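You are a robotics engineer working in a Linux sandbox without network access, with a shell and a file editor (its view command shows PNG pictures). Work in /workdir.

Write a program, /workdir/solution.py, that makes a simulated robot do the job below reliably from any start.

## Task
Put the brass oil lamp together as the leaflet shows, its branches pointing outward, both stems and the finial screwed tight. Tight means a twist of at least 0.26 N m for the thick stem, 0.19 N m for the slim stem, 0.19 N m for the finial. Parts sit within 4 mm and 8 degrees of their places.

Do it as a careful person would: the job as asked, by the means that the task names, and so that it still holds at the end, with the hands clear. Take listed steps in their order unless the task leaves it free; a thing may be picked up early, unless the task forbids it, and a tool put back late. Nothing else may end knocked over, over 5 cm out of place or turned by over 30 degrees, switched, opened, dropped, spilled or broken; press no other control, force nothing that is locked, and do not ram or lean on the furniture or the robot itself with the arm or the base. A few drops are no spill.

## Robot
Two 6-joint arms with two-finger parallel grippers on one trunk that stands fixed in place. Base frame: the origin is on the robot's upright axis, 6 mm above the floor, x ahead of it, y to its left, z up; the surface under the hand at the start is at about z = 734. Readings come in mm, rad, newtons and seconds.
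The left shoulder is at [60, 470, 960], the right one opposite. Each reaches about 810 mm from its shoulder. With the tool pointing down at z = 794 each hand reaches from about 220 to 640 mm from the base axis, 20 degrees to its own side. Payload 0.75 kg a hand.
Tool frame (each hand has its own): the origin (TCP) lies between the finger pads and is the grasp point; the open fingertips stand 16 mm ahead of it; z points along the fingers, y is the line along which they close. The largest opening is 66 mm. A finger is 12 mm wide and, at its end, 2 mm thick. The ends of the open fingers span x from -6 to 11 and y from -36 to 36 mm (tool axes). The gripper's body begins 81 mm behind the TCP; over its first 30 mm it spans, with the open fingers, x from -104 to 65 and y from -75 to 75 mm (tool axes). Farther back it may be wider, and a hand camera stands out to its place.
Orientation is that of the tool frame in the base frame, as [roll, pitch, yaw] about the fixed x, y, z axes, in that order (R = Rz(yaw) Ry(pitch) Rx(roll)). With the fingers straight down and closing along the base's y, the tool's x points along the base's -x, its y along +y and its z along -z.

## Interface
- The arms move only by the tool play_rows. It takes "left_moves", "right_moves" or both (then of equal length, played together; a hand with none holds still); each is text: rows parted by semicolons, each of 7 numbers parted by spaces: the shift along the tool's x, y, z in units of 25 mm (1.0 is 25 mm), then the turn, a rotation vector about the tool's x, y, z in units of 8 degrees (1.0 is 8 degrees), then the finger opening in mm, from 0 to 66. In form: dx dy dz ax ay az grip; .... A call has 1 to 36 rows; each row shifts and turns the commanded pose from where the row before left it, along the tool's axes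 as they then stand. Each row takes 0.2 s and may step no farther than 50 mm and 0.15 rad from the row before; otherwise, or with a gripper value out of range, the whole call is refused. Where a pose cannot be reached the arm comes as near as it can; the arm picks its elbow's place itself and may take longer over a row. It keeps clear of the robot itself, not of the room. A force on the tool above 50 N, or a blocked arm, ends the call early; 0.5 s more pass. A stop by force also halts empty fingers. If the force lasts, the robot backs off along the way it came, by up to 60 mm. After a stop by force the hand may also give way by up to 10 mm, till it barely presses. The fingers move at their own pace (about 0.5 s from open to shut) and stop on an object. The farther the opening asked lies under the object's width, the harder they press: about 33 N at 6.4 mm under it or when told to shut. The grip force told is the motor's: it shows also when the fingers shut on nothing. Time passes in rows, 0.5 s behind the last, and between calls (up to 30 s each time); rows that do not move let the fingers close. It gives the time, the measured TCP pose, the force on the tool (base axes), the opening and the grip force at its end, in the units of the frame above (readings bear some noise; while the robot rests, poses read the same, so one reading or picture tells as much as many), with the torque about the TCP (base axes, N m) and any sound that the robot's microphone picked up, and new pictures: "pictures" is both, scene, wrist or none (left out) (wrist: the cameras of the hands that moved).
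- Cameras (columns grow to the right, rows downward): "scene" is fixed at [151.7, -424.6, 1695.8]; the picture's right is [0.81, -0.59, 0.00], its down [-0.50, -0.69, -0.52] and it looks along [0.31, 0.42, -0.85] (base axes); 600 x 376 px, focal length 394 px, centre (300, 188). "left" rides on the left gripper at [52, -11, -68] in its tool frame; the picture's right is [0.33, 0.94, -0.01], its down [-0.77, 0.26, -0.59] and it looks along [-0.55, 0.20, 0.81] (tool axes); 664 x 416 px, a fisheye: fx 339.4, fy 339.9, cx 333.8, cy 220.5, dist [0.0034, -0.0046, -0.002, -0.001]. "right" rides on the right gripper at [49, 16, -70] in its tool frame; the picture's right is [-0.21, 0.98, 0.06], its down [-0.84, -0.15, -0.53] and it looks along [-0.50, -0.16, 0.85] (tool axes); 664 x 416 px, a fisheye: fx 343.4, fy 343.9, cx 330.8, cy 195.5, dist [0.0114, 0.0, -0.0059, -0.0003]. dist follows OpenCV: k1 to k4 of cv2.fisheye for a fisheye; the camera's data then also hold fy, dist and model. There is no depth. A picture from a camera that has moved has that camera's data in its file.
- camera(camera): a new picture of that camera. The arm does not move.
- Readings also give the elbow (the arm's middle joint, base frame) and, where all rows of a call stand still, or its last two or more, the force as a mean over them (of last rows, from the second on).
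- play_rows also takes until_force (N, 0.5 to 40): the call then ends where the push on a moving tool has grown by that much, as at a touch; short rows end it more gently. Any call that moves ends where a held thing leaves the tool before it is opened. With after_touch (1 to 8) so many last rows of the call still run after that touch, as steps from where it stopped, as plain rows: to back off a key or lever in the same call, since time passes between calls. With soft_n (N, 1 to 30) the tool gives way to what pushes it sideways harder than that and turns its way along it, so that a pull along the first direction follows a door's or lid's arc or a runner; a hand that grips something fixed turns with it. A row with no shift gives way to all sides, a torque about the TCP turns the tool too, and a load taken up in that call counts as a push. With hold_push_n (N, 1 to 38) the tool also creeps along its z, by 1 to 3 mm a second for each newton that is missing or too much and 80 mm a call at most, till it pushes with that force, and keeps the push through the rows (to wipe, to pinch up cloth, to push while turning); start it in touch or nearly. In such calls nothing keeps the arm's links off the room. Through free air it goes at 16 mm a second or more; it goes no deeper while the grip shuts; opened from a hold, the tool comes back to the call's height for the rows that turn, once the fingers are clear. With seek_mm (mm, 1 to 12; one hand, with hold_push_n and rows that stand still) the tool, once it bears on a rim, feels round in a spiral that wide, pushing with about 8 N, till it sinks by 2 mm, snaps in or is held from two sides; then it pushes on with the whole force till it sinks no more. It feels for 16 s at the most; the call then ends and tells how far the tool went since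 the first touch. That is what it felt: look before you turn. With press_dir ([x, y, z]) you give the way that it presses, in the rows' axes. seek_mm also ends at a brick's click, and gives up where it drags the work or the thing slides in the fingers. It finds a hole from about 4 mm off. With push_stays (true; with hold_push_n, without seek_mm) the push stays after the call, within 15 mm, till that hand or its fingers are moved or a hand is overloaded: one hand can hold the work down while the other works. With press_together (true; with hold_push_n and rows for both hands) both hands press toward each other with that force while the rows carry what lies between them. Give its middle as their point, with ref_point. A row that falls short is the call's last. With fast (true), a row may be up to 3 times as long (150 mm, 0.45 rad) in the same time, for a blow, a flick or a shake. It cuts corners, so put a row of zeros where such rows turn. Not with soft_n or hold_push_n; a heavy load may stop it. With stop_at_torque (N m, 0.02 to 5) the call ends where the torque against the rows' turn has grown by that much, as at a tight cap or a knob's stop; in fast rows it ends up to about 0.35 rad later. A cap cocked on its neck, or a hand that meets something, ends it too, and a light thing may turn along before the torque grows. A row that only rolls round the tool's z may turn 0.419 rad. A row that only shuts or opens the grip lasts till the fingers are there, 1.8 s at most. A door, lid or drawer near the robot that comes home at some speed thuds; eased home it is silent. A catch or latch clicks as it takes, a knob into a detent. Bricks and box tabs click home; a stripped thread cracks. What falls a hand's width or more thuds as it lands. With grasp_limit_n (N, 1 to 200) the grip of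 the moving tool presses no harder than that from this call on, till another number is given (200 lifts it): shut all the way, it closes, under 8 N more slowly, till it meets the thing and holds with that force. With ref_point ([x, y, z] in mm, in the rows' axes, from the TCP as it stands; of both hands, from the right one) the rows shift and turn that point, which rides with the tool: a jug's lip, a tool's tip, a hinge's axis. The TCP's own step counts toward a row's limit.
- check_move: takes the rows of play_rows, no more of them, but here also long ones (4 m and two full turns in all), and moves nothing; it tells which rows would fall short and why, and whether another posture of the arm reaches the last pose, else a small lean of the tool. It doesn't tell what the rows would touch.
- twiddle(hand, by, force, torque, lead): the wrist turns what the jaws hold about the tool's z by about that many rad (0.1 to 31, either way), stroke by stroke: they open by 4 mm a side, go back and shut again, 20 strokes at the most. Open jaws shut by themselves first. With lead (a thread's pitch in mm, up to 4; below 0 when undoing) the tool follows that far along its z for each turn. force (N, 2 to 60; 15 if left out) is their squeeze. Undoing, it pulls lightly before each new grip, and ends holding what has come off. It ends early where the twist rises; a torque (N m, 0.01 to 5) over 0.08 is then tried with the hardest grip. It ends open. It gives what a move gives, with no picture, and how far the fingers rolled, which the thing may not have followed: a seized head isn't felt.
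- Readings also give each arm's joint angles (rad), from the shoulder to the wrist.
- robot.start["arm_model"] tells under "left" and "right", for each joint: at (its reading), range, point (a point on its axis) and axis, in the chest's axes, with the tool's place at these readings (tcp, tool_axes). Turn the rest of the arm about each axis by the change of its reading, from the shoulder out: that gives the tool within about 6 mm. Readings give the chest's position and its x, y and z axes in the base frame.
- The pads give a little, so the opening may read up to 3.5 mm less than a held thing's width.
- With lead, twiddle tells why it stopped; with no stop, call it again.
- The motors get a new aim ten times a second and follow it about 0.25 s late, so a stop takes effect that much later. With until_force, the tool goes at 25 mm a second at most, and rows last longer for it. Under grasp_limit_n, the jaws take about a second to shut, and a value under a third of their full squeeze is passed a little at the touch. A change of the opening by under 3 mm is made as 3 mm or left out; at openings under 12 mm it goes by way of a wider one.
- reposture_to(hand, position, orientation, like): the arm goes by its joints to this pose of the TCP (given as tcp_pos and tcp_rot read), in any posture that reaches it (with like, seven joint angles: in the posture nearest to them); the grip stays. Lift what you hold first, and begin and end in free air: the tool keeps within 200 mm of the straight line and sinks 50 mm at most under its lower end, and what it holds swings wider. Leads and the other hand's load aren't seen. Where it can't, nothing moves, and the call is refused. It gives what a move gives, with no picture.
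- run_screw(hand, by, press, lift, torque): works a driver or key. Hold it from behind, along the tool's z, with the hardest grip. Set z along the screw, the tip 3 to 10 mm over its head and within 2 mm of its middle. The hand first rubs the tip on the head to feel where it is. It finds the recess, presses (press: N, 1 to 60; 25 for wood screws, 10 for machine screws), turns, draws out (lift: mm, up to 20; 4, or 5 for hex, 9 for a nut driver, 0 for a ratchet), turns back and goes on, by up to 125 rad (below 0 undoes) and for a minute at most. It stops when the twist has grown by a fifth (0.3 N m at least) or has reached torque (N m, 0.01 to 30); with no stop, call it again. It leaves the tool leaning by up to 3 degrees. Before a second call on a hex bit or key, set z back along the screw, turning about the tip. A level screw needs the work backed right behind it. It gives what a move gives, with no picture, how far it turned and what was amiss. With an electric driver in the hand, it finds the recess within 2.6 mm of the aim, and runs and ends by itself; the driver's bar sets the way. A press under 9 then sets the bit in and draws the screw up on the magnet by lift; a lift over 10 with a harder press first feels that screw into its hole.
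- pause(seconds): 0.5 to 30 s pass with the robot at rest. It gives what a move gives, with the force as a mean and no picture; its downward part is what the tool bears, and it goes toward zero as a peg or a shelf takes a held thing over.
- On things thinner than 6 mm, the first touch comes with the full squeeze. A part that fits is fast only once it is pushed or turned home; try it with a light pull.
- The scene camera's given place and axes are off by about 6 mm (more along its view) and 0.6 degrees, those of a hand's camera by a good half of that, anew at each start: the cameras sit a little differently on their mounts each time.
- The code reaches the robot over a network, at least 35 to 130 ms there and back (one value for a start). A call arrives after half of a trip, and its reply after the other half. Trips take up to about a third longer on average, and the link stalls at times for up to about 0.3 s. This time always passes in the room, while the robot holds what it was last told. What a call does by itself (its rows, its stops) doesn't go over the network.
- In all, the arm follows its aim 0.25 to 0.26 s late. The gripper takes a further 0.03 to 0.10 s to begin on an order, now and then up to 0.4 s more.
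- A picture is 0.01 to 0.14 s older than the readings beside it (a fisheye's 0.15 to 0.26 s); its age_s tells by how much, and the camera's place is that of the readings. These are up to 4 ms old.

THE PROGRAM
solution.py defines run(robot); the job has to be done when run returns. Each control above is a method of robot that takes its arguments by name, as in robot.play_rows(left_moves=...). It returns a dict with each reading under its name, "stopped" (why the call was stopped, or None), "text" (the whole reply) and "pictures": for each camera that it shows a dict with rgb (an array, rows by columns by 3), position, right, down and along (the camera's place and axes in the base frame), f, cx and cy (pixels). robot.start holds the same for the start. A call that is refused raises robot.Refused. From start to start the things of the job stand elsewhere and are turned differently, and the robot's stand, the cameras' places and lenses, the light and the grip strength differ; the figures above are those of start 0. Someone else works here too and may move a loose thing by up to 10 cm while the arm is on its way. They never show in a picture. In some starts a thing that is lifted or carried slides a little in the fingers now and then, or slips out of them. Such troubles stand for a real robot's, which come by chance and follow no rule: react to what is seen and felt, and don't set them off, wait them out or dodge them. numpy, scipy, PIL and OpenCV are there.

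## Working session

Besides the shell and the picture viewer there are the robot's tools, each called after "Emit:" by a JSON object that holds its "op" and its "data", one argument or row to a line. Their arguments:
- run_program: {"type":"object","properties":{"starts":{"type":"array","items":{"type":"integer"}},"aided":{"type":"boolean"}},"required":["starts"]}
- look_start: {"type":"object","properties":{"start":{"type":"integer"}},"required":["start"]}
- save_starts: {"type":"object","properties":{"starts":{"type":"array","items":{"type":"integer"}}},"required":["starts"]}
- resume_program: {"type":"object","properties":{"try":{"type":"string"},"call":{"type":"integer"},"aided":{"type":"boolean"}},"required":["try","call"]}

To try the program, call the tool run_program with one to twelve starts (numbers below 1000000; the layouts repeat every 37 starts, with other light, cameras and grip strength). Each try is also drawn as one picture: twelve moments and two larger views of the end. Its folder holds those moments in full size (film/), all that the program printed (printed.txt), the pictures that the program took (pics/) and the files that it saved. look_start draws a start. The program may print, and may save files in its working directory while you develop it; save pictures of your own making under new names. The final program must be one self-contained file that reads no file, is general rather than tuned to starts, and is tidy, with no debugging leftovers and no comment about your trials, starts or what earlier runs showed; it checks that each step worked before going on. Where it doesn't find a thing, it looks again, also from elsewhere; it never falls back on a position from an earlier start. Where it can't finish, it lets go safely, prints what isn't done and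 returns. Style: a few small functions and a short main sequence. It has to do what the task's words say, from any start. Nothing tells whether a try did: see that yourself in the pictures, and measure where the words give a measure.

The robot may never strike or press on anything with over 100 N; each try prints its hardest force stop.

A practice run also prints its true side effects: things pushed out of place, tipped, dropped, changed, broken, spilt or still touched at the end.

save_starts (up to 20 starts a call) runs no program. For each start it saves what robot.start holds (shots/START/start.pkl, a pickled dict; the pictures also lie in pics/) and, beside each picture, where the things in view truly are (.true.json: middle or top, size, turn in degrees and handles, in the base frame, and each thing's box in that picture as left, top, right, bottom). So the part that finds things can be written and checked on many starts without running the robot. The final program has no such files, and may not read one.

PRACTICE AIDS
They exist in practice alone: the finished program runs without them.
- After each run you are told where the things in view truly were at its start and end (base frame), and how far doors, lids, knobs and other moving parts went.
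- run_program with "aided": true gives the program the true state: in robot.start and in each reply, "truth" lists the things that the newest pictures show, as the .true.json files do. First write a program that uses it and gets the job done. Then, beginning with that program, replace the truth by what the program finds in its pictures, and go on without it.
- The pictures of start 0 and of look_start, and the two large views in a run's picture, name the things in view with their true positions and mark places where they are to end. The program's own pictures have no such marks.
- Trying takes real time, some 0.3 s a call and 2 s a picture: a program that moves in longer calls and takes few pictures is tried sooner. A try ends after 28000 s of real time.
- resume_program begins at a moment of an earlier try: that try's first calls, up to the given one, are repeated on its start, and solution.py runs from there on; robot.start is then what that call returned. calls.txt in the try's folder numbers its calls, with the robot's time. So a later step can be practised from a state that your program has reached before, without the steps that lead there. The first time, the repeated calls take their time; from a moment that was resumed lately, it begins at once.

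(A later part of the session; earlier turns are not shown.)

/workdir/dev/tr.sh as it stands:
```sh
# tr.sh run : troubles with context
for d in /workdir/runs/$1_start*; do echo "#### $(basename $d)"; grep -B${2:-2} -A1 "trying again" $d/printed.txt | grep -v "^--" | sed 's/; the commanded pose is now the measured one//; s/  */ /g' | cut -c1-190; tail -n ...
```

Emit:
{"op": "run_program", "data": {
  "starts": [7,8,10,11],
  "aided": true
}}

```text
start 7: the program ran to its end; ended at 2333 s after 1375 calls; force stops 0; side effects: none; picture: runs/031_start7/film.png
truly, at the start (base frame, mm): lamp foot middle [439.0, 56.0, 780.0], turned -134.0 degrees; drip dish middle [590.0, 407.0, 770.0], turned 44.0 degrees; lamp hub middle [451.0, 354.0, 772.0], turned -134.0 degrees; spouted oil dish middle [558.0, 267.0, 770.0], turned -55.0 degrees; lamp branch middle [365.0, -376.0, 763.0], turned -179.0 degrees; oil cup middle [318.0, -145.0, 776.0], turned 98.0 degrees; lamp branch middle [439.0, -267.0, 767.0], turned -138.0 degrees; oil cup middle [375.0, -159.0, 776.0], turned -25.0 degrees; lamp branch middle [476.0, -374.0, 771.0], turned -88.0 degrees; oil cup middle [468.0, -153.0, 776.0], turned -61.0 degrees; lamp branch middle [302.0, -292.0, 767.0], turned -141.0 degrees; oil cup middle [521.0, -193.0, 776.0], turned -143.0 degrees; thick stem middle [350.0, 450.0, 779.0], turned -122.0 degrees; slim stem middle [462.0, 460.0, 774.0], turned -140.0 degrees; finial middle [476.0, 246.0, 772.0], turned -7.0 degrees; stem board middle [460.0, 342.0, 759.0], turned -81.0 degrees
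truly, at the end (base frame, mm): lamp foot middle [316.0, 59.0, 780.0], turned 126.0 degrees; drip dish middle [316.0, 59.0, 792.0], turned -90.0 degrees; lamp hub middle [317.0, 58.0, 868.0], turned 170.0 degrees; spouted oil dish middle [314.0, 59.0, 959.0], turned -89.0 degrees; lamp branch middle [327.0, 115.0, 878.0], turned 80.0 degrees; oil cup middle [223.0, 75.0, 904.0], turned 83.0 degrees; lamp branch middle [374.0, 48.0, 878.0], turned -10.0 degrees; oil cup middle [300.0, -35.0, 904.0], turned -41.0 degrees; lamp branch middle [307.0, 1.0, 878.0], turned -100.0 degrees; oil cup middle [410.0, 42.0, 904.0], turned 11.0 degrees; lamp branch middle [260.0, 68.0, 878.0], turned 170.0 degrees; oil cup middle [334.0, 151.0, 904.0], turned -54.0 degrees; thick stem middle [316.0, 59.0, 845.0], turned -25.0 degrees; slim stem middle [316.0, 59.0, 929.0], turned -6.0 degrees; finial middle [316.0, 59.0, 996.0], turned -123.0 degrees; stem board middle [461.0, 342.0, 759.0], turned -81.0 degrees
inial [482.8 245.8 772.3] tilt 98.8> width 25.2 25.0 tool z [ 0.08  0.62 -0.78] at [-8.  0. 15.]
1148   in hand [-0.05 -0.84  0.38  0.   -0.01  0.  ] off [ 0.52 -0.87 28.57  0.    0.02] like 0.93 0.91 lamp [323.51  58.16 747.46]
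1154    creep 0.2,0.3,3.1 0.5,-0.1,0.6
1157   sunk [-0.21 -0.48  8.38] lean 60
1161   in hand [-0.89  0.08  0.12 -0.   -0.02  0.  ] off [-0.8  -0.72  7.89  0.01  0.01] like 0.93 0.84 lamp [324.61  58.29 747.02]
1171   inspect finial [-1.09 -0.52  7.48  0.01 -0.01 -0.  ] 0.92 lamp [323.79  57.06 748.28]
1180    creep -0.2,-0.2,3.5 -0.1,-0.7,0.6
1181   seize left <finial [323.3  56.8 995.5] tilt 0.1> width 23.4 25.0 tool z [ 0.  0. -1.] at [ 0. -0. 23.]
1189   stroke [0.08 0.09 0.09 0.06 0.08 0.1  0.08 0.09] [322.49  58.17 990.32] [1.41 1.29 1.07] 23.8
1199    creep -0.2,-0.4,5.1 -0.1,-0.6,0.2
1208   stroke [0.1  0.09 0.08 0.07 0.1  0.13 0.09 0.09] [322.57  58.42 989.15] [2.21 1.72 1.09] 23.8
1217    creep -0.5,0.1,1.5 -0.3,-0.2,1.5
1226   stroke [0.1  0.1  0.08 0.08 0.08 0.07 0.1  0.07] [322.62  58.12 991.35] [0.41 0.5  0.81] 24.1
1235    creep -0.1,-0.1,4.5 -0.3,0.3,-2.0
1244   stroke [0.13 0.08 0.05 0.09 0.11 0.09 0.07 0.09] [322.79  58.64 988.33] [1.2  0.99 0.78] 23.8
1253    creep -0.2,-0.3,4.2 -0.4,0.2,-1.4
1262   stroke [0.08 0.07 0.06 0.05 0.1  0.06 0.1  0.07] [322.53  58.4  987.3 ] [0.5  0.7  1.01] 23.8
1271    creep -0.6,-0.1,1.9 -0.3,-0.5,1.8
1280   stroke [0.07 0.09 0.08 0.07 0.06 0.06 0.08 0.07] [322.28  58.79 992.18] [0.7  0.79 0.67] 24.8
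1289    creep 0.1,-0.6,4.0 -0.4,-0.1,-2.3
1298   stroke [0.09 0.07 0.05 0.09 0.07 0.1  0.06 0.11] [322.34  58.44 988.25] [1.81 1.51 1.03] 25.2
1307    creep 0.8,0.2,2.9 0.3,0.2,-1.2
1316   stroke [0.08 0.05 0.08 0.1  0.07 0.07 0.09 0.07] [322.34  58.69 989.12] [0.2  0.2  0.79] 25.5
1325    creep 0.3,0.5,3.7 -0.6,-0.2,-0.9
1329   stroke [0.11 0.21 0.56]
1334   tighten 4 0.26 0.08
1339   tighten 10 0.41 0.08
1348   inspect finial [-0.7  -1.9  -0.92 -0.06 -0.01 -0.  ] 0.33 lamp [323.51  57.73 747.43]
== 1348 cup t=2269 real=2687
1354   inspect cup [-0.45 -0.15 -0.22  0.01  0.03 -0.  ] 0.46 lamp [323.86  59.09 747.81]
== 1354 cup t=2282 real=2697
1360   inspect cup [ 0.43 -1.   -1.25  0.02  0.   -0.  ] 0.82 lamp [322.27  58.28 748.13]
== 1360 cup t=2294 real=2707
1367   inspect cup [ 0.32 -0.46 -0.69  0.01 -0.03 -0.  ] 0.76 lamp [322.95  57.58 747.13]
== 1367 cup t=2312 real=2723
1374   inspect cup [ 0.06 -0.27 -0.58  0.03  0.   -0.  ] 0.89 lamp [323.59  57.77 747.3 ]
END 1375 2332.7 2737

start 8: the program ran to its end; ended at 2799 s after 1617 calls; force stops 0; side effects: none; picture: runs/031_start8/film.png
truly, at the start (base frame, mm): lamp foot middle [488.0, 43.0, 760.0], turned 25.0 degrees; drip dish middle [594.0, 411.0, 751.0], turned -89.0 degrees; lamp hub middle [497.0, 294.0, 753.0], turned 106.0 degrees; spouted oil dish middle [578.0, 267.0, 751.0], turned 34.0 degrees; lamp branch middle [438.0, -324.0, 748.0], turned -174.0 degrees; oil cup middle [423.0, -261.0, 756.0], turned -112.0 degrees; lamp branch middle [504.0, -378.0, 767.0], turned 55.0 degrees; oil cup middle [502.0, -242.0, 756.0], turned -49.0 degrees; lamp branch middle [592.0, -307.0, 748.0], turned -123.0 degrees; oil cup middle [570.0, -229.0, 756.0], turned -143.0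 degrees; lamp branch middle [640.0, -343.0, 754.0], turned 118.0 degrees; oil cup middle [623.0, -241.0, 756.0], turned 156.0 degrees; thick stem middle [387.0, 382.0, 784.0], turned 96.0 degrees; slim stem middle [368.0, 327.0, 754.0], turned -85.0 degrees; finial middle [464.0, 248.0, 752.0], turned -152.0 degrees; stem board middle [489.0, 331.0, 741.0], turned -76.0 degrees
truly, at the end (base frame, mm): lamp foot middle [386.0, 86.0, 760.0], turned 13.0 degrees; drip dish middle [386.0, 86.0, 772.0], turned -113.0 degrees; lamp hub middle [386.0, 86.0, 844.0], turned 168.0 degrees; spouted oil dish middle [384.0, 88.0, 930.0], turned -136.0 degrees; lamp branch middle [397.0, 140.0, 853.0], turned 78.0 degrees; oil cup middle [367.0, -2.0, 877.0], turned 32.0 degrees; lamp branch middle [374.0, 33.0, 853.0], turned -102.0 degrees; oil cup middle [298.0, 105.0, 877.0], turned -55.0 degrees; lamp branch middle [332.0, 97.0, 853.0], turned 168.0 degrees; oil cup middle [474.0, 68.0, 877.0], turned -54.0 degrees; lamp branch middle [440.0, 75.0, 853.0], turned -12.0 degrees; oil cup middle [404.0, 174.0, 877.0], turned 149.0 degrees; thick stem middle [386.0, 86.0, 822.0], turned -132.0 degrees; slim stem middle [386.0, 86.0, 901.0], turned 62.0 degrees; finial middle [386.0, 86.0, 964.0], turned -78.0 degrees; stem board middle [489.0, 331.0, 741.0], turned -76.0 degrees

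1380   in hand [ 0.52  0.48 -0.29 -0.    0.02  0.01] off [ 1.11  2.18 27.27  0.01  0.02] like 0.95 0.94 lamp [388.43  86.84 729.96]
1386    creep 0.3,-0.1,2.1 0.4,-0.2,1.0
1389   sunk [ 0.73 -0.86  7.87] lean 52
1393   in hand [-0.5  -0.16  0.16  0.    0.    0.  ] off [ 0.42 -0.25  8.16  0.01 -0.01] like 0.96 0.85 lamp [389.    87.69 729.94]
1403   inspect finial [0.34 0.69 8.5  0.01 0.   0.  ] 0.95 lamp [388.66  87.47 730.33]
1411    creep -0.0,-0.1,4.4 -0.2,-0.0,0.7
1412   seize left <finial [387.5  86.7 964.6] tilt 0.3> width 23.8 23.7 tool z [ 0.  0. -1.] at [ 0. -0. 22.]
1420   stroke [0.12 0.09 0.07 0.05 0.05 0.11 0.08 0.09] [387.55  86.28 960.22] [1.1 0.8 0.7] 23.8
1430    creep -0.7,0.1,3.8 -0.1,-0.6,0.2
1439   stroke [0.09 0.09 0.1  0.11 0.07 0.09 0.1  0.09] [387.45  86.5  959.49] [0.4 0.3 0.7] 23.5
1448    creep 0.2,0.2,3.1 -0.2,0.2,-0.6
1457   stroke [0.12 0.11 0.07 0.08 0.08 0.06 0.14 0.13] [387.65  86.3  958.66] [1.8 1.7 0.9] 23.8
1465    creep 0.4,-0.8,4.2 0.1,-0.1,1.9
1474   stroke [0.05 0.08 0.09 0.11 0.09 0.1  0.07 0.08] [387.51  86.43 961.05] [1.2  0.9  0.69] 23.8
1484    creep -0.4,-0.1,2.5 -0.0,-0.1,0.9
1493   stroke [0.15 0.13 0.07 0.1  0.09 0.06 0.1  0.09] [387.44  86.31 959.86] [0.4  0.4  0.81] 23.8
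1502    creep -0.5,-0.1,4.1 -0.5,-0.4,-0.5
1511   stroke [0.08 0.12 0.09 0.07 0.1  0.07 0.07 0.08] [387.61  86.79 958.14] [1.59 1.11 1.  ] 22.8
1519    creep -0.7,-0.7,4.7 -0.3,-0.1,-0.7
1528   stroke [0.14 0.08 0.07 0.05 0.09 0.08 0.09 0.11] [387.56  86.33 958.72] [1.4  1.51 1.  ] 22.4
1538    creep -0.3,0.3,2.4 0.1,-0.0,1.1
1547   stroke [0.08 0.07 0.09 0.09 0.09 0.06 0.05 0.09] [387.44  86.65 957.39] [0.4  0.3  0.69] 22.4
1555    creep 1.0,0.1,3.9 -0.2,-0.3,1.9
1564   stroke [0.08 0.13 0.14 0.1  0.09 0.08 0.1  0.08] [387.53  86.62 961.25] [0.5  0.7  0.59] 23.8
1574    creep -0.6,0.5,2.0 -0.7,0.4,1.5
1578   stroke [0.07 0.07 0.25]
1583   tighten 4 0.29 0.09
1592   inspect finial [ 0.44 -0.07 -0.08  0.   -0.    0.  ] 0.9 lamp [388.3   87.41 730.26]
== 1592 cup t=2740 real=3141
1598   inspect cup [-0.16  0.43  0.05 -0.   -0.01 -0.  ] 0.93 lamp [389.26  87.57 730.28]
== 1598 cup t=2753 real=3151
1604   inspect cup [-0.4  -0.04 -0.52  0.03 -0.01 -0.  ] 0.89 lamp [388.63  86.66 729.75]
== 1604 cup t=2765 real=3161
1610   inspect cup [ 0.17  0.32  0.16  0.02 -0.02 -0.  ] 0.77 lamp [388.74  86.81 730.06]
== 1610 cup t=2780 real=3172
1616   inspect cup [ 0.04 -0.7  -0.02 -0.   -0.    0.  ] 0.84 lamp [388.31  86.08 729.98]
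END 1617 2798.7 3186

start 10: the program ran to its end; ended at 2937 s after 1663 calls; force stops 0; side effects: none; picture: runs/031_start10/film.png
truly, at the start (base frame, mm): lamp foot middle [497.0, 76.0, 771.0], turned 170.0 degrees; drip dish middle [605.0, 468.0, 762.0], turned -15.0 degrees; lamp hub middle [476.0, 467.0, 764.0], turned 164.0 degrees; spouted oil dish middle [461.0, 372.0, 762.0], turned 154.0 degrees; lamp branch middle [363.0, -393.0, 766.0], turned 61.0 degrees; oil cup middle [607.0, -185.0, 768.0], turned -144.0 degrees; lamp branch middle [400.0, -328.0, 759.0], turned 125.0 degrees; oil cup middle [437.0, -242.0, 768.0], turned -132.0 degrees; lamp branch middle [572.0, -408.0, 758.0], turned -167.0 degrees; oil cup middle [541.0, -165.0, 768.0], turned 30.0 degrees; lamp branch middle [604.0, -311.0, 780.0], turned 104.0 degrees; oil cup middle [548.0, -240.0, 768.0], turned 80.0 degrees; thick stem middle [350.0, 314.0, 770.0], turned 120.0 degrees; slim stem middle [616.0, 296.0, 758.0], turned 80.0 degrees; finial middle [451.0, 268.0, 763.0], turned -107.0 degrees; branch board middle [491.0, -277.0, 761.0], turned -76.0 degrees
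truly, at the end (base frame, mm): lamp foot middle [357.0, 79.0, 771.0], turned -178.0 degrees; drip dish middle [358.0, 79.0, 783.0], turned -99.0 degrees; lamp hub middle [357.0, 79.0, 856.0], turned -17.0 degrees; spouted oil dish middle [356.0, 77.0, 943.0], turned -18.0 degrees; lamp branch middle [341.0, 26.0, 866.0], turned -107.0 degrees; oil cup middle [383.0, 166.0, 890.0], turned -138.0 degrees; lamp branch middle [304.0, 95.0, 866.0], turned 163.0 degrees; oil cup middle [331.0, -7.0, 890.0], turned 67.0 degrees; lamp branch middle [373.0, 133.0, 866.0], turned 73.0 degrees; oil cup middle [444.0, 54.0, 890.0], turned 122.0 degrees; lamp branch middle [411.0, 64.0, 866.0], turned -17.0 degrees; oil cup middle [270.0, 106.0, 890.0], turned 98.0 degrees; thick stem middle [357.0, 79.0, 834.0], turned 25.0 degrees; slim stem middle [357.0, 79.0, 914.0], turned 32.0 degrees; finial middle [357.0, 79.0, 978.0], turned -179.0 degrees; stem board middle [469.0, 374.0, 752.0], turned -99.0 degrees
319.3 250.3 753.3] tilt 99.1> 0.93 0.97
1438   confirm <finial [319.4 250.6 753.4] tilt 98.7> 0.83 0.57
1446    creep 0.6,-0.6,3.9 0.5,-0.3,0.4
1447   seize left <finial [319.4 250.6 753.4] tilt 98.7> width 23.8 24.0 tool z [-0.29  0.17 -0.94] at [-11.  -3.  14.]
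1458   in hand [-0.31  0.3   1.48  0.    0.   -0.02] off [ 3.51  0.97 29.5  -0.03 -0.  ] like 0.47 0.64 lamp [363.16  71.98 742.14]
1464    creep -0.7,0.5,5.0 -0.6,-0.2,-0.2
1467   sunk [ 0.78 -0.38  7.26] lean 80
1471   in hand [-0.4   0.31  2.3  -0.    0.07 -0.  ] off [ 1.06  1.02  6.51 -0.02  0.02] like 0.90 0.69 lamp [363.79  71.85 742.57]
1481   inspect finial [0.63 0.72 6.7  0.   0.   0.  ] 0.95 lamp [363.87  72.27 742.2 ]
1490    creep 0.2,0.1,4.3 -0.1,0.0,-0.0
1491   seize left <finial [362.9  72.9 979. ] tilt 0.3> width 23.5 24.0 tool z [ 0. -0. -1.] at [ 0.  0. 22.]
1499   stroke [0.07 0.09 0.11 0.09 0.11 0.1  0.09 0.09] [362.73  72.02 973.44] [2.03 2.2  0.93] 22.8
1508    creep -0.2,0.3,2.3 0.2,-0.2,2.1
1517   stroke [0.08 0.07 0.04 0.13 0.09 0.07 0.07 0.11] [362.52  72.29 975.4 ] [0.41 0.1  1.19] 23.1
1526    creep -0.5,-0.7,4.9 -0.7,0.0,-1.8
1535   stroke [0.12 0.09 0.09 0.07 0.11 0.11 0.1  0.05] [362.61  72.41 971.73] [0.21 0.4  0.93] 22.4
1544    creep -0.6,-0.4,3.2 -0.2,-0.8,1.1
1553   stroke [0.11 0.09 0.12 0.08 0.11 0.09 0.1  0.09] [362.82  72.36 974.87] [0.31 0.3  0.55] 23.8
1562    creep -0.9,0.5,0.7 -0.7,0.1,0.2
1571   stroke [0.09 0.09 0.12 0.08 0.1  0.08 0.08 0.09] [362.48  72.32 974.89] [0.22 0.4  0.92] 24.1
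1580    creep 0.3,0.1,3.8 0.3,0.4,-0.7
1589   stroke [0.07 0.09 0.08 0.08 0.09 0.09 0.04 0.1 ] [362.51  72.31 973.73] [1.93 1.9  1.  ] 24.1
1598    creep 0.4,-0.1,3.7 0.1,0.3,0.5
1607   stroke [0.08 0.11 0.1  0.1  0.07 0.11 0.11 0.07] [362.52  72.81 972.69] [1.12 0.8  0.93] 24.1
1616    creep 0.0,-0.6,4.4 0.0,-0.2,-0.5
1623   stroke [0.06 0.1  0.08 0.1  0.09 0.36]
1628   tighten 4 0.48 0.09
1637   inspect finial [ 0.83  0.55 -0.3   0.01 -0.01  0.  ] 0.92 lamp [363.44  72.88 741.89]
== 1637 cup t=2874 real=3209
1644   inspect cup [-0.11 -0.39 -0.5  -0.03  0.02 -0.  ] 0.81 lamp [362.79  72.07 741.81]
== 1644 cup t=2892 real=3223
1650   inspect cup [-0.32 -0.16  0.07 -0.01  0.    0.  ] 0.86 lamp [363.93  72.11 742.04]
== 1650 cup t=2907 real=3235
1656   inspect cup [ 0.14 -0.53  0.47 -0.   -0.01  0.  ] 0.87 lamp [362.12  72.29 741.77]
== 1656 cup t=2921 real=3246
1662   inspect cup [-0.17  0.78  0.45  0.01  0.02  0.  ] 0.75 lamp [363.37  71.38 741.58]
END 1663 2936.5 3257

start 11: the program ran to its end; ended at 2642 s after 1455 calls; force stops 0; side effects: none; picture: runs/031_start11/film.png
truly, at the start (base frame, mm): lamp foot middle [500.0, 12.0, 776.0], turned -88.0 degrees; drip dish middle [569.0, 369.0, 766.0], turned 71.0 degrees; lamp hub middle [459.0, 275.0, 769.0], turned -177.0 degrees; spouted oil dish middle [326.0, 391.0, 766.0], turned -66.0 degrees; lamp branch middle [585.0, -391.0, 771.0], turned 95.0 degrees; oil cup middle [567.0, -209.0, 772.0], turned -30.0 degrees; lamp branch middle [459.0, -253.0, 763.0], turned -2.0 degrees; oil cup middle [469.0, -189.0, 772.0], turned 23.0 degrees; lamp branch middle [658.0, -345.0, 762.0], turned 168.0 degrees; oil cup middle [528.0, -409.0, 772.0], turned -170.0 degrees; lamp branch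 middle [661.0, -407.0, 771.0], turned 176.0 degrees; oil cup middle [566.0, -276.0, 772.0], turned -65.0 degrees; thick stem middle [446.0, 396.0, 775.0], turned -140.0 degrees; slim stem middle [350.0, 246.0, 770.0], turned -24.0 degrees; finial middle [476.0, 219.0, 768.0], turned 137.0 degrees; stem board middle [479.0, 318.0, 755.0], turned -89.0 degrees
truly, at the end (base frame, mm): lamp foot middle [388.0, 81.0, 776.0], turned -68.0 degrees; drip dish middle [389.0, 82.0, 789.0], turned -124.0 degrees; lamp hub middle [387.0, 82.0, 870.0], turned -95.0 degrees; spouted oil dish middle [387.0, 79.0, 966.0], turned 0.0 degrees; lamp branch middle [382.0, 21.0, 881.0], turned -95.0 degrees; oil cup middle [397.0, 181.0, 907.0], turned 61.0 degrees; lamp branch middle [393.0, 143.0, 881.0], turned 85.0 degrees; oil cup middle [288.0, 92.0, 907.0], turned 151.0 degrees; lamp branch middle [449.0, 76.0, 881.0], turned -5.0 degrees; oil cup middle [378.0, -18.0, 907.0], turned -3.0 degrees; lamp branch middle [326.0, 88.0, 881.0], turned 175.0 degrees; oil cup middle [487.0, 73.0, 907.0], turned -60.0 degrees; thick stem middle [388.0, 81.0, 845.0], turned -142.0 degrees; slim stem middle [388.0, 81.0, 934.0], turned -102.0 degrees; finial middle [388.0, 81.0, 1004.0], turned 158.0 degrees; stem board middle [479.0, 318.0, 755.0], turned -89.0 degrees
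irm <finial [478.3 224.  767.3] tilt 98.8> 0.98 0.96
1234   confirm <finial [478.2 224.4 767.1] tilt 99.0> 0.97 0.96
1242    creep 1.9,1.9,3.8 0.4,-0.3,0.9
1243   seize left <finial [478.2 224.4 767.1] tilt 99.0> width 26.2 26.4 tool z [-0.45 -0.61 -0.65] at [-7.  0. 17.]
1254   in hand [-0.09  0.25 -1.64 -0.   -0.05 -0.01] off [ 2.21 -0.54 28.99 -0.01 -0.04] like 0.95 0.92 lamp [394.14  89.12 743.99]
1260    creep -0.9,0.1,2.7 -0.7,-0.3,-0.0
1263   sunk [ 0.26 -2.59  6.78] lean 46
1267   in hand [ 2.22 -0.24 -0.81 -0.    0.01  0.01] off [ 0.3  -0.34  5.72  0.01 -0.01] like 0.94 0.90 lamp [394.95  89.23 744.06]
1277   inspect finial [ 1.02 -0.2   6.51 -0.01 -0.01  0.  ] 0.98 lamp [394.45  85.82 743.2 ]
1285    creep 0.1,0.4,5.6 -0.1,-0.5,-0.0
1286   seize left <finial [ 394.    86.5 1004. ] tilt 0.2> width 25.5 26.4 tool z [ 0. -0. -1.] at [ 0. -0. 23.]
1294   stroke [0.16 0.12 0.07 0.08 0.1  0.15 0.07 0.08] [393.04  85.05 996.76] [1.59 1.41 0.77] 25.2
1303    creep 0.1,0.1,2.4 -0.2,0.2,0.5
1312   stroke [0.1  0.11 0.05 0.1  0.08 0.1  0.1  0.1 ] [392.97  85.   998.29] [0.5  0.29 1.02] 25.2
1320    creep -0.0,0.2,1.8 -0.1,0.4,1.5
1329   stroke [0.13 0.11 0.12 0.07 0.1  0.13 0.12 0.14] [392.76  85.49 998.71] [0.5  0.41 1.57] 25.5
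1339    creep -1.0,0.5,2.8 -0.4,-0.2,1.9
1348   stroke [0.09 0.1  0.1  0.08 0.11 0.1  0.11 0.07] [392.6   85.28 999.5 ] [1.89 1.59 1.03] 26.6
1357    creep -0.1,0.4,2.7 -0.8,-0.6,1.4
1366   stroke [0.07 0.11 0.08 0.1  0.07 0.07 0.11 0.13] [392.52  85.64 998.82] [0.7  1.11 0.47] 26.6
1375    creep -0.0,-0.4,3.0 -0.9,0.8,-0.5
1384   stroke [0.14 0.13 0.16 0.08 0.1  0.11 0.09 0.12] [392.46  85.47 997.55] [2.79 2.4  0.88] 26.9
1392    creep -0.6,-0.2,1.9 -0.2,0.2,-1.7
1401   stroke [0.07 0.12 0.1  0.08 0.09 0.11 0.07 0.13] [392.48  85.78 996.3 ] [0.3  0.21 0.58] 26.9
1411    creep 0.6,-0.4,3.6 0.3,-0.1,-1.7
1414   stroke [0.09 0.36]
1419   tighten 4 0.47 0.1
1428   inspect finial [ 0.65 -0.24 -0.07  0.    0.    0.  ] 0.83 lamp [393.12  87.23 742.76]
== 1428 cup t=2563 real=2833
1435   inspect cup [ 0.47  0.36  0.18 -0.   -0.02 -0.  ] 0.89 lamp [393.29  86.96 742.01]
== 1435 cup t=2584 real=2849
1441   inspect cup [ 0.15 -0.24 -0.28  0.01 -0.01 -0.  ] 0.9 lamp [392.55  86.55 742.81]
== 1441 cup t=2598 real=2859
1447   inspect cup [ 0.31  0.11 -0.79 -0.02  0.04 -0.  ] 0.77 lamp [393.18  87.14 742.38]
== 1447 cup t=2612 real=2871
1454   inspect cup [ 0.14 -1.35 -0.73  0.02 -0.   -0.  ] 0.85 lamp [392.97  85.98 742.62]
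END 1455 2641.6 2891
```

```bash
cd /workdir; sh dev/tr.sh 031 2; echo; cat tmp/det.out | cut -c1-200 | head -60; for d in runs/031_start*; do echo $d; grep tighten $d/printed.txt | tr -s ' ' | tr '\n' ';'; echo; done
```

```text
#### 031_start10
== 812 branch t=1409 real=1395
819 confirm <branch [ 409.3 -336.7 759.7] tilt 89.7> -0.29 -0.35
branch: the branch is not where it was; trying again
 at 819 ['mount', 'fetch', 'examine', 'confirm']
837 branch [0.96 0.96] <branch [ 428.5 -310.5 759.8] tilt 90.3> 1663
844 confirm <branch [538.2 58.3 750.6] tilt 114.5> 0.29 0.31
branch: the branch is not where it was; trying again
 at 844 ['mount', 'fetch', 'examine', 'confirm']
1288 seize left <spouted dish [469. 362.2 763.5] tilt 0.0> width 26.2 25.1 tool z [ 0. -0. -1.] at [ 1. -2. 23.]
 >> 1290 play_rows stopped in row 4 (left hand): the held thing left the tool
spouted dish: stopped in row 4 (left hand): the held thing left the tool; trying again
 at 1290 ['mount', 'insert', 'come_to', 'travel', 'go', 'follow', 'play']
1329 seize left <spouted dish [480.8 355.1 762.9] tilt 0.0> width 26.2 25.1 tool z [ 0. 0. -1.] at [ 0. 2. 23.]
 >> 1331 play_rows stopped in row 10 (left hand): the held thing left the tool
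spouted dish: stopped in row 10 (left hand): the held thing left the tool; trying again
 at 1331 ['mount', 'insert', 'come_to', 'travel', 'go', 'follow', 'play']
END 1663 2936.5 3257
#### 031_start11
== 416 slim stem t=732 real=633
422 confirm <slim stem [350.3 253.1 772.3] tilt 94.8> -0.42 -0.38
slim stem: the slim stem is not where it was; trying again
 at 422 ['mount', 'fetch', 'examine', 'confirm']
END 1455 2641.6 2891
#### 031_start7
END 1375 2332.7 2737
#### 031_start8
695 seize right <branch [ 595.3 -304. 748.4] tilt 90.4> width 11.6 10.5 tool z [-0.02 -0.04 -1. ] at [67. 11. -1.]
703 confirm <branch [508.3 14.6 846.6] tilt 50.9> 0.34 -0.25
branch: the branch is not where it was; trying again
 at 703 ['mount', 'hand_over', 'examine', 'confirm']
809 seize right <branch [508.9 -56.7 736.4] tilt 90.4> width 10.2 10.5 tool z [-0.02 -0.04 -1. ] at [67. 11. -1.]
817 confirm <branch [512. 11. 838.3] tilt 49.1> 0.34 0.09
branch: the branch is not where it was; trying again
 at 817 ['mount', 'hand_over', 'examine', 'confirm']
1186 confirm <cup [477.2 -62.1 743.3] tilt 0.0> 0.93 0.89
1189 confirm <cup [477.1 -62.2 743.3] tilt 0.0> 0.54 -0.27
cup: the cup is not where it was; trying again
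 at 1189 ['mount', 'fetch', 'pick', 'seize', 'confirm']
END 1617 2798.7 3186

0 15 7s fo94 dr86 sp90 th73 hu72 cu95 cu92 cu86 cu87 sl75 fi94 br95 br87 br81 br75 1485
1 15 7s fo95 dr86 sp86 th81 hu94 cu88 cu86 cu87 cu86 sl78 br92 br91 br79 br74 fi57 1155
2 15 8s fo91 dr91 sp90 th81 hu91 cu83 cu83 cu75 cu70 fi82 br83 br80 br75 sl58 br50 966
3 15 10s fo90 dr90 sp83 th81 hu83 cu91 cu86 cu84 cu70 sl75 fi79 br81 br80 br74 br63 1374
4 15 6s fo85 dr89 sp90 th90 hu67 cu85 cu78 cu81 cu70 sl77 fi92 br89 br89 br74 br70 1118
5 15 8s fo92 dr79 sp90 th73 hu88 cu89 cu73 cu74 sl85 fi81 br85 br76 br75 br69 cu61 3549
6 15 9s fo86 dr89 sp93 th84 hu70 cu87 cu82 cu78 cu69 sl79 fi91 br89 br72 br88 br57 1350
7 15 7s fo91 dr77 sp84 th82 hu90 cu90 cu87 cu80 cu78 sl79 fi95 br83 br91 br78 br92 1690
8 14 9s fo91 dr88 sp87 th90 hu92 cu87 cu91 cu87 cu86 fi89 br88 br76 sl57 br48 1310
  MISSED lamp branch [640.0, -343.0, 754.0] 115
9 14 9s fo91 dr80 sp81 th83 hu69 cu81 cu83 cu79 cu73 fi92 br89 br87 br82 sl55 1686
  MISSED lamp branch [492.0, -495.0, 786.0] 0
10 15 7s fo92 dr92 sp73 th80 hu69 cu94 cu95 cu95 cu91 sl85 fi91 br94 br91 br91 br76 3573
11 15 6s fo92 dr85 sp83 th90 hu96 cu91 cu93 cu87 cu87 sl91 fi94 br87 br83 br82 br74 2004
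12 15 8s fo90 dr87 sp80 th82 hu86 cu85 cu86 cu85 cu77 sl88 fi83 br91 br89 br83 br78 770
13 14 11s fo82 dr87 sp91 th70 hu69 cu80 cu76 cu72 cu68 sl84 br69 fi62 br60 br55 2162
  MISSED lamp branch [432.0, -421.0, 760.0] 8
14 15 7s fo93 dr91 sp84 th70 hu69 cu82 cu79 cu65 fi75 br82 br71 br68 br65 cu66 sl62 1603
15 15 9s fo91 dr93 sp78 th93 hu79 cu86 cu83 cu84 cu85 sl88 fi85 br92 br77 br76 br83 1450
16 15 10s fo79 dr86 sp90 th77 hu78 cu94 cu87 cu88 cu85 sl86 fi90 br91 br84 br74 br61 3602
  MISSED lamp branch [382.0, -394.0, 766.0] 20
  WRONG <branch [ 387.2 -393.   771.6] tilt 161.2>
17 15 8s fo87 dr88 sp92 th85 cu80 cu77 cu69 sl92 fi85 br90 br83 br75 br74 hu54 cu64 1946
runs/031_start10
358 tighten 4 0.74 0.12;600 tighten 4 0.22 0.1;605 tighten 10 0.42 0.1;1628 tighten 4 0.48 0.09;
runs/031_start11
347 tighten 4 0.79 0.1;605 tighten 4 0.6 0.1;1419 tighten 4 0.47 0.1;
runs/031_start7
320 tighten 4 0.4 0.11;530 tighten 4 0.4 0.09;1334 tighten 4 0.26 0.08;1339 tighten 10 0.41 0.08;
runs/031_start8
361 tighten 4 0.4 0.1;609 tighten 4 0.31 0.09;1583 tighten 4 0.29 0.09;
```

View /workdir/runs/031_start7/film.png

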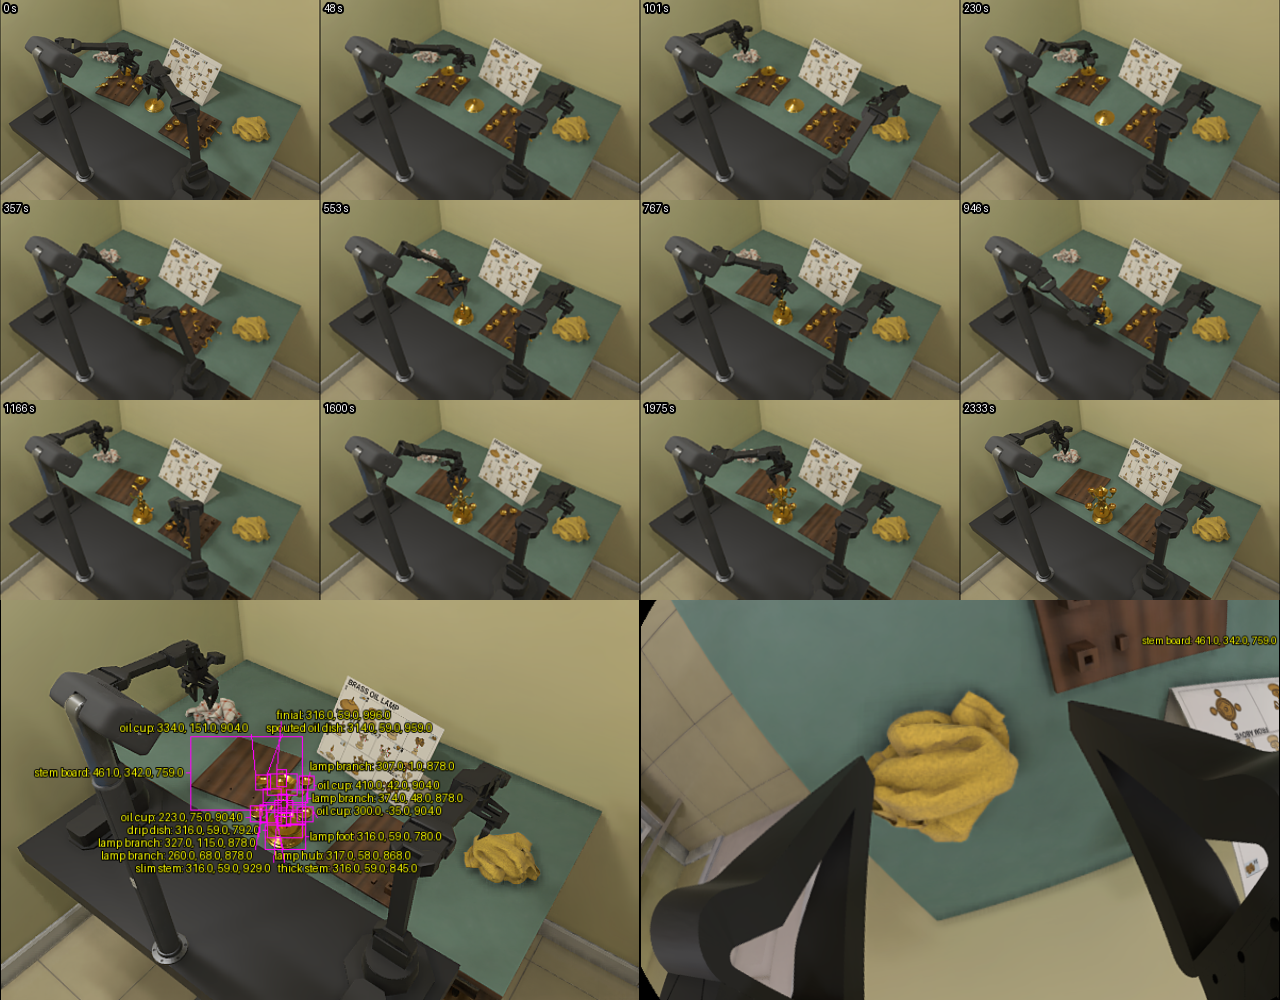

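```bash
cd /workdir && cat dev/sf.py; sed -n '/^== 66[0-9]\|^== 67[0-9]\|^== 68[0-9]/,/^== 9[0-9][0-9]/p' runs/031_start8/printed.txt | grep -v creep | tr -s ' ' | cut -c1-170 | head -70; ls runs/031_start8 | grep -E '_(69|70)[0-9]\.' | tr '\n' ' '
```

```text
"""sf.py run half n1 n2 ... : montage of fits"""
from lib import *
run=sys.argv[1]; half=float(sys.argv[2]); ims=[]
for n in sys.argv[3:]:
    W,V=getfit(run,n); P=allparts(W)
    c=apply(P[-1].pose,np.array([0,0,0.]))
    for v in V:
        im=upright(v,c,half,P,380); cv2.putText(im,f'{n}:{v.id} {v.arm.name}',(4,14),0,.45,(255,255,255)); ims.append(im)
while len(ims)%4: ims.append(ims[0]*0)
cv2.imwrite('/workdir/tmp/sf.png',np.vstack([np.hstack(ims[i:i+4]) for i in range(0,len(ims),4)]))
== 676 branch t=1106 real=1092
683 confirm <branch [ 595.2 -304. 748.3] tilt 90.0> 0.96 0.97
687 confirm <branch [ 595.3 -304. 748.4] tilt 90.4> 0.99 0.96
695 seize right <branch [ 595.3 -304. 748.4] tilt 90.4> width 11.6 10.5 tool z [-0.02 -0.04 -1. ] at [67. 11. -1.]
703 confirm <branch [508.3 14.6 846.6] tilt 50.9> 0.34 -0.25
branch: the branch is not where it was; trying again
 at 703 ['mount', 'hand_over', 'examine', 'confirm']
== 703 branch t=1165 real=1143
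708 in hand [-0.79 0.11 -0.6 0.01 0. -0.01]
713 set down [1.43 1.05 0.46]
722 confirm <branch [ 441.4 -321.9 747.7] tilt 87.9> 0.87 0.78
725 confirm <branch [ 441.6 -321.9 748.2] tilt 89.8> 0.87 0.91
734 seize right <branch [ 441.6 -321.9 748.2] tilt 89.8> width 10.5 10.5 tool z [-0.04 0. -1. ] at [67. 11. -1.]
742 confirm <branch [511.2 11.9 838.3] tilt 50.4> 0.51 0.03
745 confirm <branch [511.2 11.9 838.2] tilt 50.7> 0.66 0.96
755 seize left <branch [511.2 11.9 838.2] tilt 50.7> width 7.1 7.0 tool z [ 0.11 -0.77 -0.63] at [16. 0. 23.]
769 in hand [0.91 0.83 1.62 0.01 0.03 0.01] off [-2.53 -2.46 39.68 0.01 -0.03] like 0.91 0.85 lamp [388.47 85.37 729.26]
776 sunk [-0.13 0.94 13.84] lean 4
777 wiggled [-0.76 1.39 0.32]
781 in hand [-0.12 0.11 0.43 -0.01 0.01 -0.01] off [ 1.09 0.25 -0.07 -0.01 -0.02] like 0.87 0.70 lamp [388.28 85.24 729.15]
791 inspect branch [ 1.13 0.6 0.29 -0. -0. 0. ] 0.75 lamp [389.81 84.38 729.87]
== 791 branch t=1308 real=1315
798 confirm <branch [508.8 -56.6 736.4] tilt 90.7> 0.94 0.89
801 confirm <branch [508.9 -56.7 736.4] tilt 90.4> 0.94 0.89
809 seize right <branch [508.9 -56.7 736.4] tilt 90.4> width 10.2 10.5 tool z [-0.02 -0.04 -1. ] at [67. 11. -1.]
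817 confirm <branch [512. 11. 838.3] tilt 49.1> 0.34 0.09
branch: the branch is not where it was; trying again
 at 817 ['mount', 'hand_over', 'examine', 'confirm']
== 817 branch t=1356 real=1358
822 in hand [ 0.73 0.42 0.38 -0.01 0. 0.02]
827 set down [-0.41 0.38 -1.01]
836 confirm <branch [510.2 -52.4 735.8] tilt 89.9> 0.96 0.95
839 confirm <branch [510.1 -52.5 736. ] tilt 90.2> 0.88 0.7
846 seize right <branch [510.1 -52.5 736. ] tilt 90.2> width 12.2 10.5 tool z [-0.02 -0.03 -1. ] at [67. 11. -1.]
854 confirm <branch [510.2 8.8 842.7] tilt 47.9> 0.45 0.1
857 confirm <branch [510.3 8.9 842.6] tilt 47.9> 0.59 0.96
867 seize left <branch [510.3 8.9 842.6] tilt 47.9> width 7.1 7.0 tool z [ 0.13 -0.73 -0.67] at [16. 0. 23.]
881 in hand [ 1.78 1.26 0.18 -0.03 -0.09 0.01] off [-1.93 4.27 39.43 -0.03 0.09] like 0.97 0.90 lamp [388.08 86.26 729.46]
895 sunk [-0.31 0.22 0.08] lean 3
899 in hand [-0.45 -0.38 -0.9 0. 0. 0. ] off [ 0.11 0.57 1.04 0.01 -0.01] like 0.90 0.25 lamp [388.14 86.16 729.27]
909 inspect branch [ 0.16 -0.11 0.11 -0.01 -0.01 0.01] 0.92 lamp [388.03 85.85 729.85]
== 909 branch t=1500 real=1517
c_703.pkl t_703.pkl v_700.pkl v_703.pkl v_708.pkl 
```

```bash
cd /workdir && awk '$1>=1180 && $1<=1215 || ($2>=1180 && $2<=1215)' runs/031_start8/printed.txt | tr -s ' ' | cut -c1-170; echo; awk '$1>=1275 && $1<=1400 || ($2>=1275 && $2<=1400)' runs/031_start10/printed.txt | tr -s ' ' | cut -c1-170; cat src/f_find.py
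```

```text
== 1180 cup t=1983 real=1994
1186 confirm <cup [477.2 -62.1 743.3] tilt 0.0> 0.93 0.89
1189 confirm <cup [477.1 -62.2 743.3] tilt 0.0> 0.54 -0.27
 at 1189 ['mount', 'fetch', 'pick', 'seize', 'confirm']
== 1189 cup t=2010 real=2027
1207 cup [0. 0.92] <cup [477.4 -62. 743.6] tilt 0.3> 967
1213 confirm <cup [477.4 -61.8 743.2] tilt 0.0> 0.92 0.9

1276 confirm <spouted dish [468.9 362.3 763.5] tilt 0.0> 0.89 0.75
1279 confirm <spouted dish [469. 362.2 763.5] tilt 0.0> 0.94 0.87
1287 creep 1.2,-0.5,4.4 -0.7,0.2,-0.3
1288 seize left <spouted dish [469. 362.2 763.5] tilt 0.0> width 26.2 25.1 tool z [ 0. -0. -1.] at [ 1. -2. 23.]
 >> 1290 play_rows stopped in row 4 (left hand): the held thing left the tool; the commanded pose is now the measured one
 at 1290 ['mount', 'insert', 'come_to', 'travel', 'go', 'follow', 'play']
== 1290 spouted dish t=2268 real=2314
1311 spouted dish [0.89 0.89] <spouted dish [481.1 354.8 763. ] tilt 0.2> 2309
1317 confirm <spouted dish [480.9 355.1 762.8] tilt 0.0> 0.91 0.83
1320 confirm <spouted dish [480.8 355.1 762.9] tilt 0.0> 0.94 0.87
1328 creep -0.1,0.1,3.3 -0.0,-0.2,0.2
1329 seize left <spouted dish [480.8 355.1 762.9] tilt 0.0> width 26.2 25.1 tool z [ 0. 0. -1.] at [ 0. 2. 23.]
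 >> 1331 play_rows stopped in row 10 (left hand): the held thing left the tool; the commanded pose is now the measured one
 at 1331 ['mount', 'insert', 'come_to', 'travel', 'go', 'follow', 'play']
== 1331 spouted dish t=2335 real=2370
1352 gone <finial [459.6 257.5 766.7] tilt 101.6>
1352 spouted dish [0.96 0.96] <spouted dish [494.9 305.1 763.1] tilt 0.1> 3146
1352 finial [0. 0.] <finial [416. 129.4 782.1] tilt 82.2> 884
1352 finial [0. 0.] <finial [414.3 131.7 797.2] tilt 29.2> 884
1371 finial [-1.2 0.7] <finial [319.9 251.3 753.8] tilt 101.1> 326
1377 confirm <spouted dish [495.3 304.9 762.1] tilt 0.0> 0.56 0.85
1380 confirm <spouted dish [495. 305. 762.5] tilt 0.0> 0.66 0.72
1388 creep -0.8,0.5,3.6 -0.3,0.2,0.2
1389 seize left <spouted dish [495. 305. 762.5] tilt 0.0> width 26.2 25.1 tool z [-0. -0. -1.] at [-2. 1. 23.]
# ---------------------------------------------------------------- finding parts

VOXEL = 4.0
ANYWHERE = np.repeat([8, 0.2], 3)


def rim_near(part, views, most):
    """Rays of the views' brass outlines that pass near a part: view number, eye, direction, outward direction."""
    found = []
    for k, view in enumerate(views):
        rays, outward = view.brass_rim
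        middle, axes = apply(inv(view.pose), part.middle), view.pose[:3, :3].T
        near = np.flatnonzero((norm(np.cross(rays, middle)) < part.shape.radius + 10) & (rays @ middle > 0))
        near = near[::int(len(near) * max(1, norm(middle) / 200) / most) + 1]
        found.append((np.full(len(near), k), np.tile(view.eye, (len(near), 1)), rays[near] @ axes, outward[near] @ axes))
    return [np.concatenate(column) for column in zip(*found)]


def rim_misses(part, rim, blur):
    """For each ray of a rim: view number, outward direction, the part's point by it, their distance and a weight."""
    owner, eyes, rays, outward = rim
    axes = part.pose[:3, :3]
    gaps, where = part.shape.overhang(apply(inv(part.pose), eyes), rays @ axes, outward @ axes, 2 * blur)
    weights = (np.maximum(1 - (gaps / (3 * blur)) ** 2, 0) / (3 * blur)) ** 2
    return np.c_[owner, outward, apply(part.pose, where), gaps, weights]


def levers(pivot, misses):
    outward = misses[:, 1:4] @ pivot[:3, :3]
    return np.c_[outward, np.cross(apply(inv(pivot), misses[:, 4:7]), outward)]


def settle(bodies, views, blurs=(3, 2.4, 1.8, 1.3, 1, 0.7, 0.5, 0.5), most=150):
    """Moves bodies onto their outlines in the views. A body is (parts, pivot, likely move in the pivot's axes)."""
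    rims = {part: rim_near(part, views, most) for parts, *_ in bodies for part in parts}
    first = np.array([pivot for _, pivot, _ in bodies])
    pivots, prior = first, np.concatenate([spread for *_, spread in bodies]) ** -2.0
    for blur in blurs:
        misses = [np.vstack([rim_misses(part, rims[part], blur) for part in parts]) for parts, *_ in bodies]
        slopes, misses = block_diag(*map(levers, pivots, misses)), np.vstack(misses)
        slopes = np.c_[levers(pivots[0], misses), slopes]
        matrix, vector = np.diag(prior), -prior * to_twist(inv(first) @ pivots).ravel()
        for own in (misses[:, 0] == k for k in range(len(views))):
            piece, pull = loosen(slopes[own], *misses[own, 7:].T)
            matrix, vector = matrix + piece[6:, 6:], vector + pull[6:]
        moves = pivots @ from_twist(np.linalg.solve(matrix, vector).reshape(-1, 6)) @ inv(pivots)
        pivots = moves @ pivots
        for (parts, *_), move in zip(bodies, moves):
            for part in parts:
                part.pose = move @ part.pose


def likeness(part, views, others=()):
    """Near 1 where the views show brass all over a part's silhouette and none just around it, other parts aside."""
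    shape, counts = part.shape, []
    points = apply(part.pose, shape.skin[:240] + shape.normals[:240] * np.resize([-1, 3.5], (240, 1)))
    for view in views:
        rays, marks = unit(points - view.eye), at(view.marks, view.project(points))
        for other in set(others) - {part}:
            marks[other.passing(view.eye, rays) < 1.5] = 0
        gaps, nearness = part.passing(view.eye, rays), min(1, 200 / norm(view.eye - part.middle)) ** 2
        counts.append([nearness * np.sum(zone & mark) for zone in (gaps < -0.7, gaps > 1.5) for mark in (marks < -0.5, marks > 0.5)])
    spilt, covered, clear, crowded = np.transpose(counts)
    share = np.average(np.minimum(spilt / (spilt + covered + 1), 0.3), weights=spilt + covered + 1e-6)
    return clear.sum() / (clear.sum() + crowded.sum() + 1) * covered.sum() / (covered.sum() + 2) - 4 * share


def showing(part, views, most=8):
    """The views that show the most of a part."""
    worth = [view.share(part) ** 2 / norm(view.eye - part.middle) for view in views]
    return [views[k] for k in np.argsort(worth)[::-1][:most]]


def refit(part, views, others=(), **options):
    """Moves a part onto its outline in the views, and tells how well it then agrees with them."""
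    views = showing(part, views)
    settle([([part], part.pose @ shift(part.shape.middle), ANYWHERE)], views, **options)
    return likeness(part, views, others)


def carve(views, low, high):
    """The points in a box that the views show as brass: x, y, z and how well the views agree."""
    points = grid(*(np.arange(a, b, VOXEL, np.float32) for a, b in zip(low, high)))
    votes = np.zeros((len(points), 2), np.int8)
    for view in views:
        near = np.flatnonzero((votes[:, 1] < 4) & (norm(points - view.eye) < 480))
        marks = at(view.marks, view.project(points[near]))
        votes[near] += np.stack([marks > 0, marks < -0.9], 1)
    return np.c_[points, 0.7 ** votes[:, 1]][(votes[:, 0] > 1 + 2 * votes[:, 1]) & (votes[:, 1] < 4)]


@functools.cache
def probes(shape, usual):
    """A shape's attitudes, and for each its lowest point, 40 points in it and 24 around it as seen from above."""
    angles = np.vstack([grid(circle(max(1, round(24 * np.sin(tilt)))), [tilt], circle(24)[:-(-24 // shape.symmetry)])
                        for tilt in np.radians(shape.tilts if usual else range(0, 91 if shape.name == 'hub' else 181, 15))])
    inner, outer = spread_out(shape.body[:400], 40), shape.skin[:100] + 7 * shape.normals[:100]
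    turns = turn(2, angles[:, 0]) @ turn(1, angles[:, 1]) @ turn(2, angles[:, 2]) @ shift(-inner[0])
    points = []
    for T in turns:
        ring = outer[np.argsort(-shape.graze(outer, np.tile(T[2, :3], (100, 1)))[0])[:24]]
        points.append(apply(T, np.vstack([inner, ring, shape.skin[(shape.skin @ T[2, :3]).argmin()]])))
    return turns, np.array(points)[:, -1], np.array(points)[:, :-1]


def guesses(world, shape, usual, hull, left, count):
    """The poses in which a shape best fills the carved hull around its unexplained points."""
    low = hull[:, :3].min(0) - 32 * VOXEL
    cells = lambda points: np.round((points[..., :3] - low) / VOXEL).astype(int)
    solid, fresh = np.zeros((2, *cells(hull.max(0) + 32 * VOXEL)), np.float32)
    solid[tuple(cells(hull).T)], fresh[tuple(cells(left).T)] = hull[:, 3], left[:, 3]
    near = ndimage.maximum_filter(solid, 3).ravel() > 0
    soft = ndimage.gaussian_filter(solid + fresh, 0.5).ravel() / 2
    shadow = np.repeat(np.sqrt(fresh.max(2)), fresh.shape[2])
    turns, lowest, points = probes(shape, usual)
    strides = np.array(solid.strides) // solid.itemsize
    offsets, found = np.round(points / VOXEL).astype(int) @ strides, []
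    for anchors in np.array_split(left[:, :3], len(left) * len(turns) // 200000 + 1):
        index = cells(anchors) @ strides
        a, t = np.nonzero(sum(near[index[:, None] + offsets[:, k]].view(np.int8) for k in range(1, 8)) > 4)
        scores = soft[index[a, None] + offsets[t, :40]].mean(1) - shadow[index[a, None] + offsets[t, 40:]].mean(1)
        best = np.argsort(-scores)[:2000]
        afloat = np.abs(world.ground_distance(anchors[a[best]] + lowest[t[best]]))
        found.append((scores[best] - 0.015 * afloat, shift(anchors[a[best]]) @ turns[t[best]]))
    scores, poses = (np.concatenate(column) for column in zip(*found))
    poses = poses[np.argsort(-scores - 0.1 * (poses[:, 2, 2] > 0.99))[:20000]]
    ends = shape.middle + 50 * np.array([Z, -Z, X * (shape.symmetry < ROUND)])
    for _ in range(count):
        if len(poses):
            yield Part(shape, poses[0])
            poses = poses[norm(apply(poses, ends) - apply(poses[0], ends)).max(1) > 20]


def unexplained(points, part):
    """Leaves out the points in, under and over a part."""
    return points[part.passing(points[:, :3], Z) >= 5]


def recognise(world, views, low, high):
    """Adds the missing parts that lie in a box to the world, and keeps the brass that is left over as hints."""
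    hull = carve(views, [*low, world.height + 2], [*high, world.height + 115])
    hull = left = hull[(world.ground_distance(hull[:, :3]) > 0) & (on_map(world.foreign, hull) > 0)]
    for part in world.parts:
        left = unexplained(left, part)
    for usual, enough in (True, 0.65), (False, 0.45):
        for shape in world.missing():
            tried = list(guesses(world, shape, usual, hull, left, 8 if usual else 16)) if len(left) else []
            scores = [refit(part, views, blurs=(4, 3.5, 3, 2.4, 1.8, 1.3, 1), most=50) + world.has_room(part) for part in tried]
            tried = [tried[k] for k in np.argsort(scores)[-2:]]
            scores = [refit(part, views, world.parts) * world.has_room(part) for part in tried]
            if tried: len(views) < 20 and debug(f'   {shape.name:13s}', np.array(scores), tried[np.argmax(scores)], len(left))  # DEV
            if max(scores, default=0) > enough:
                world.parts.append(tried[np.argmax(scores)])
                left = unexplained(left, world.parts[-1])
    outside = ((world.hints[:, :2] < low) | (world.hints[:, :2] > high)).any(1)
    world.hints = np.vstack([world.hints[outside], left[:, :3]])
```

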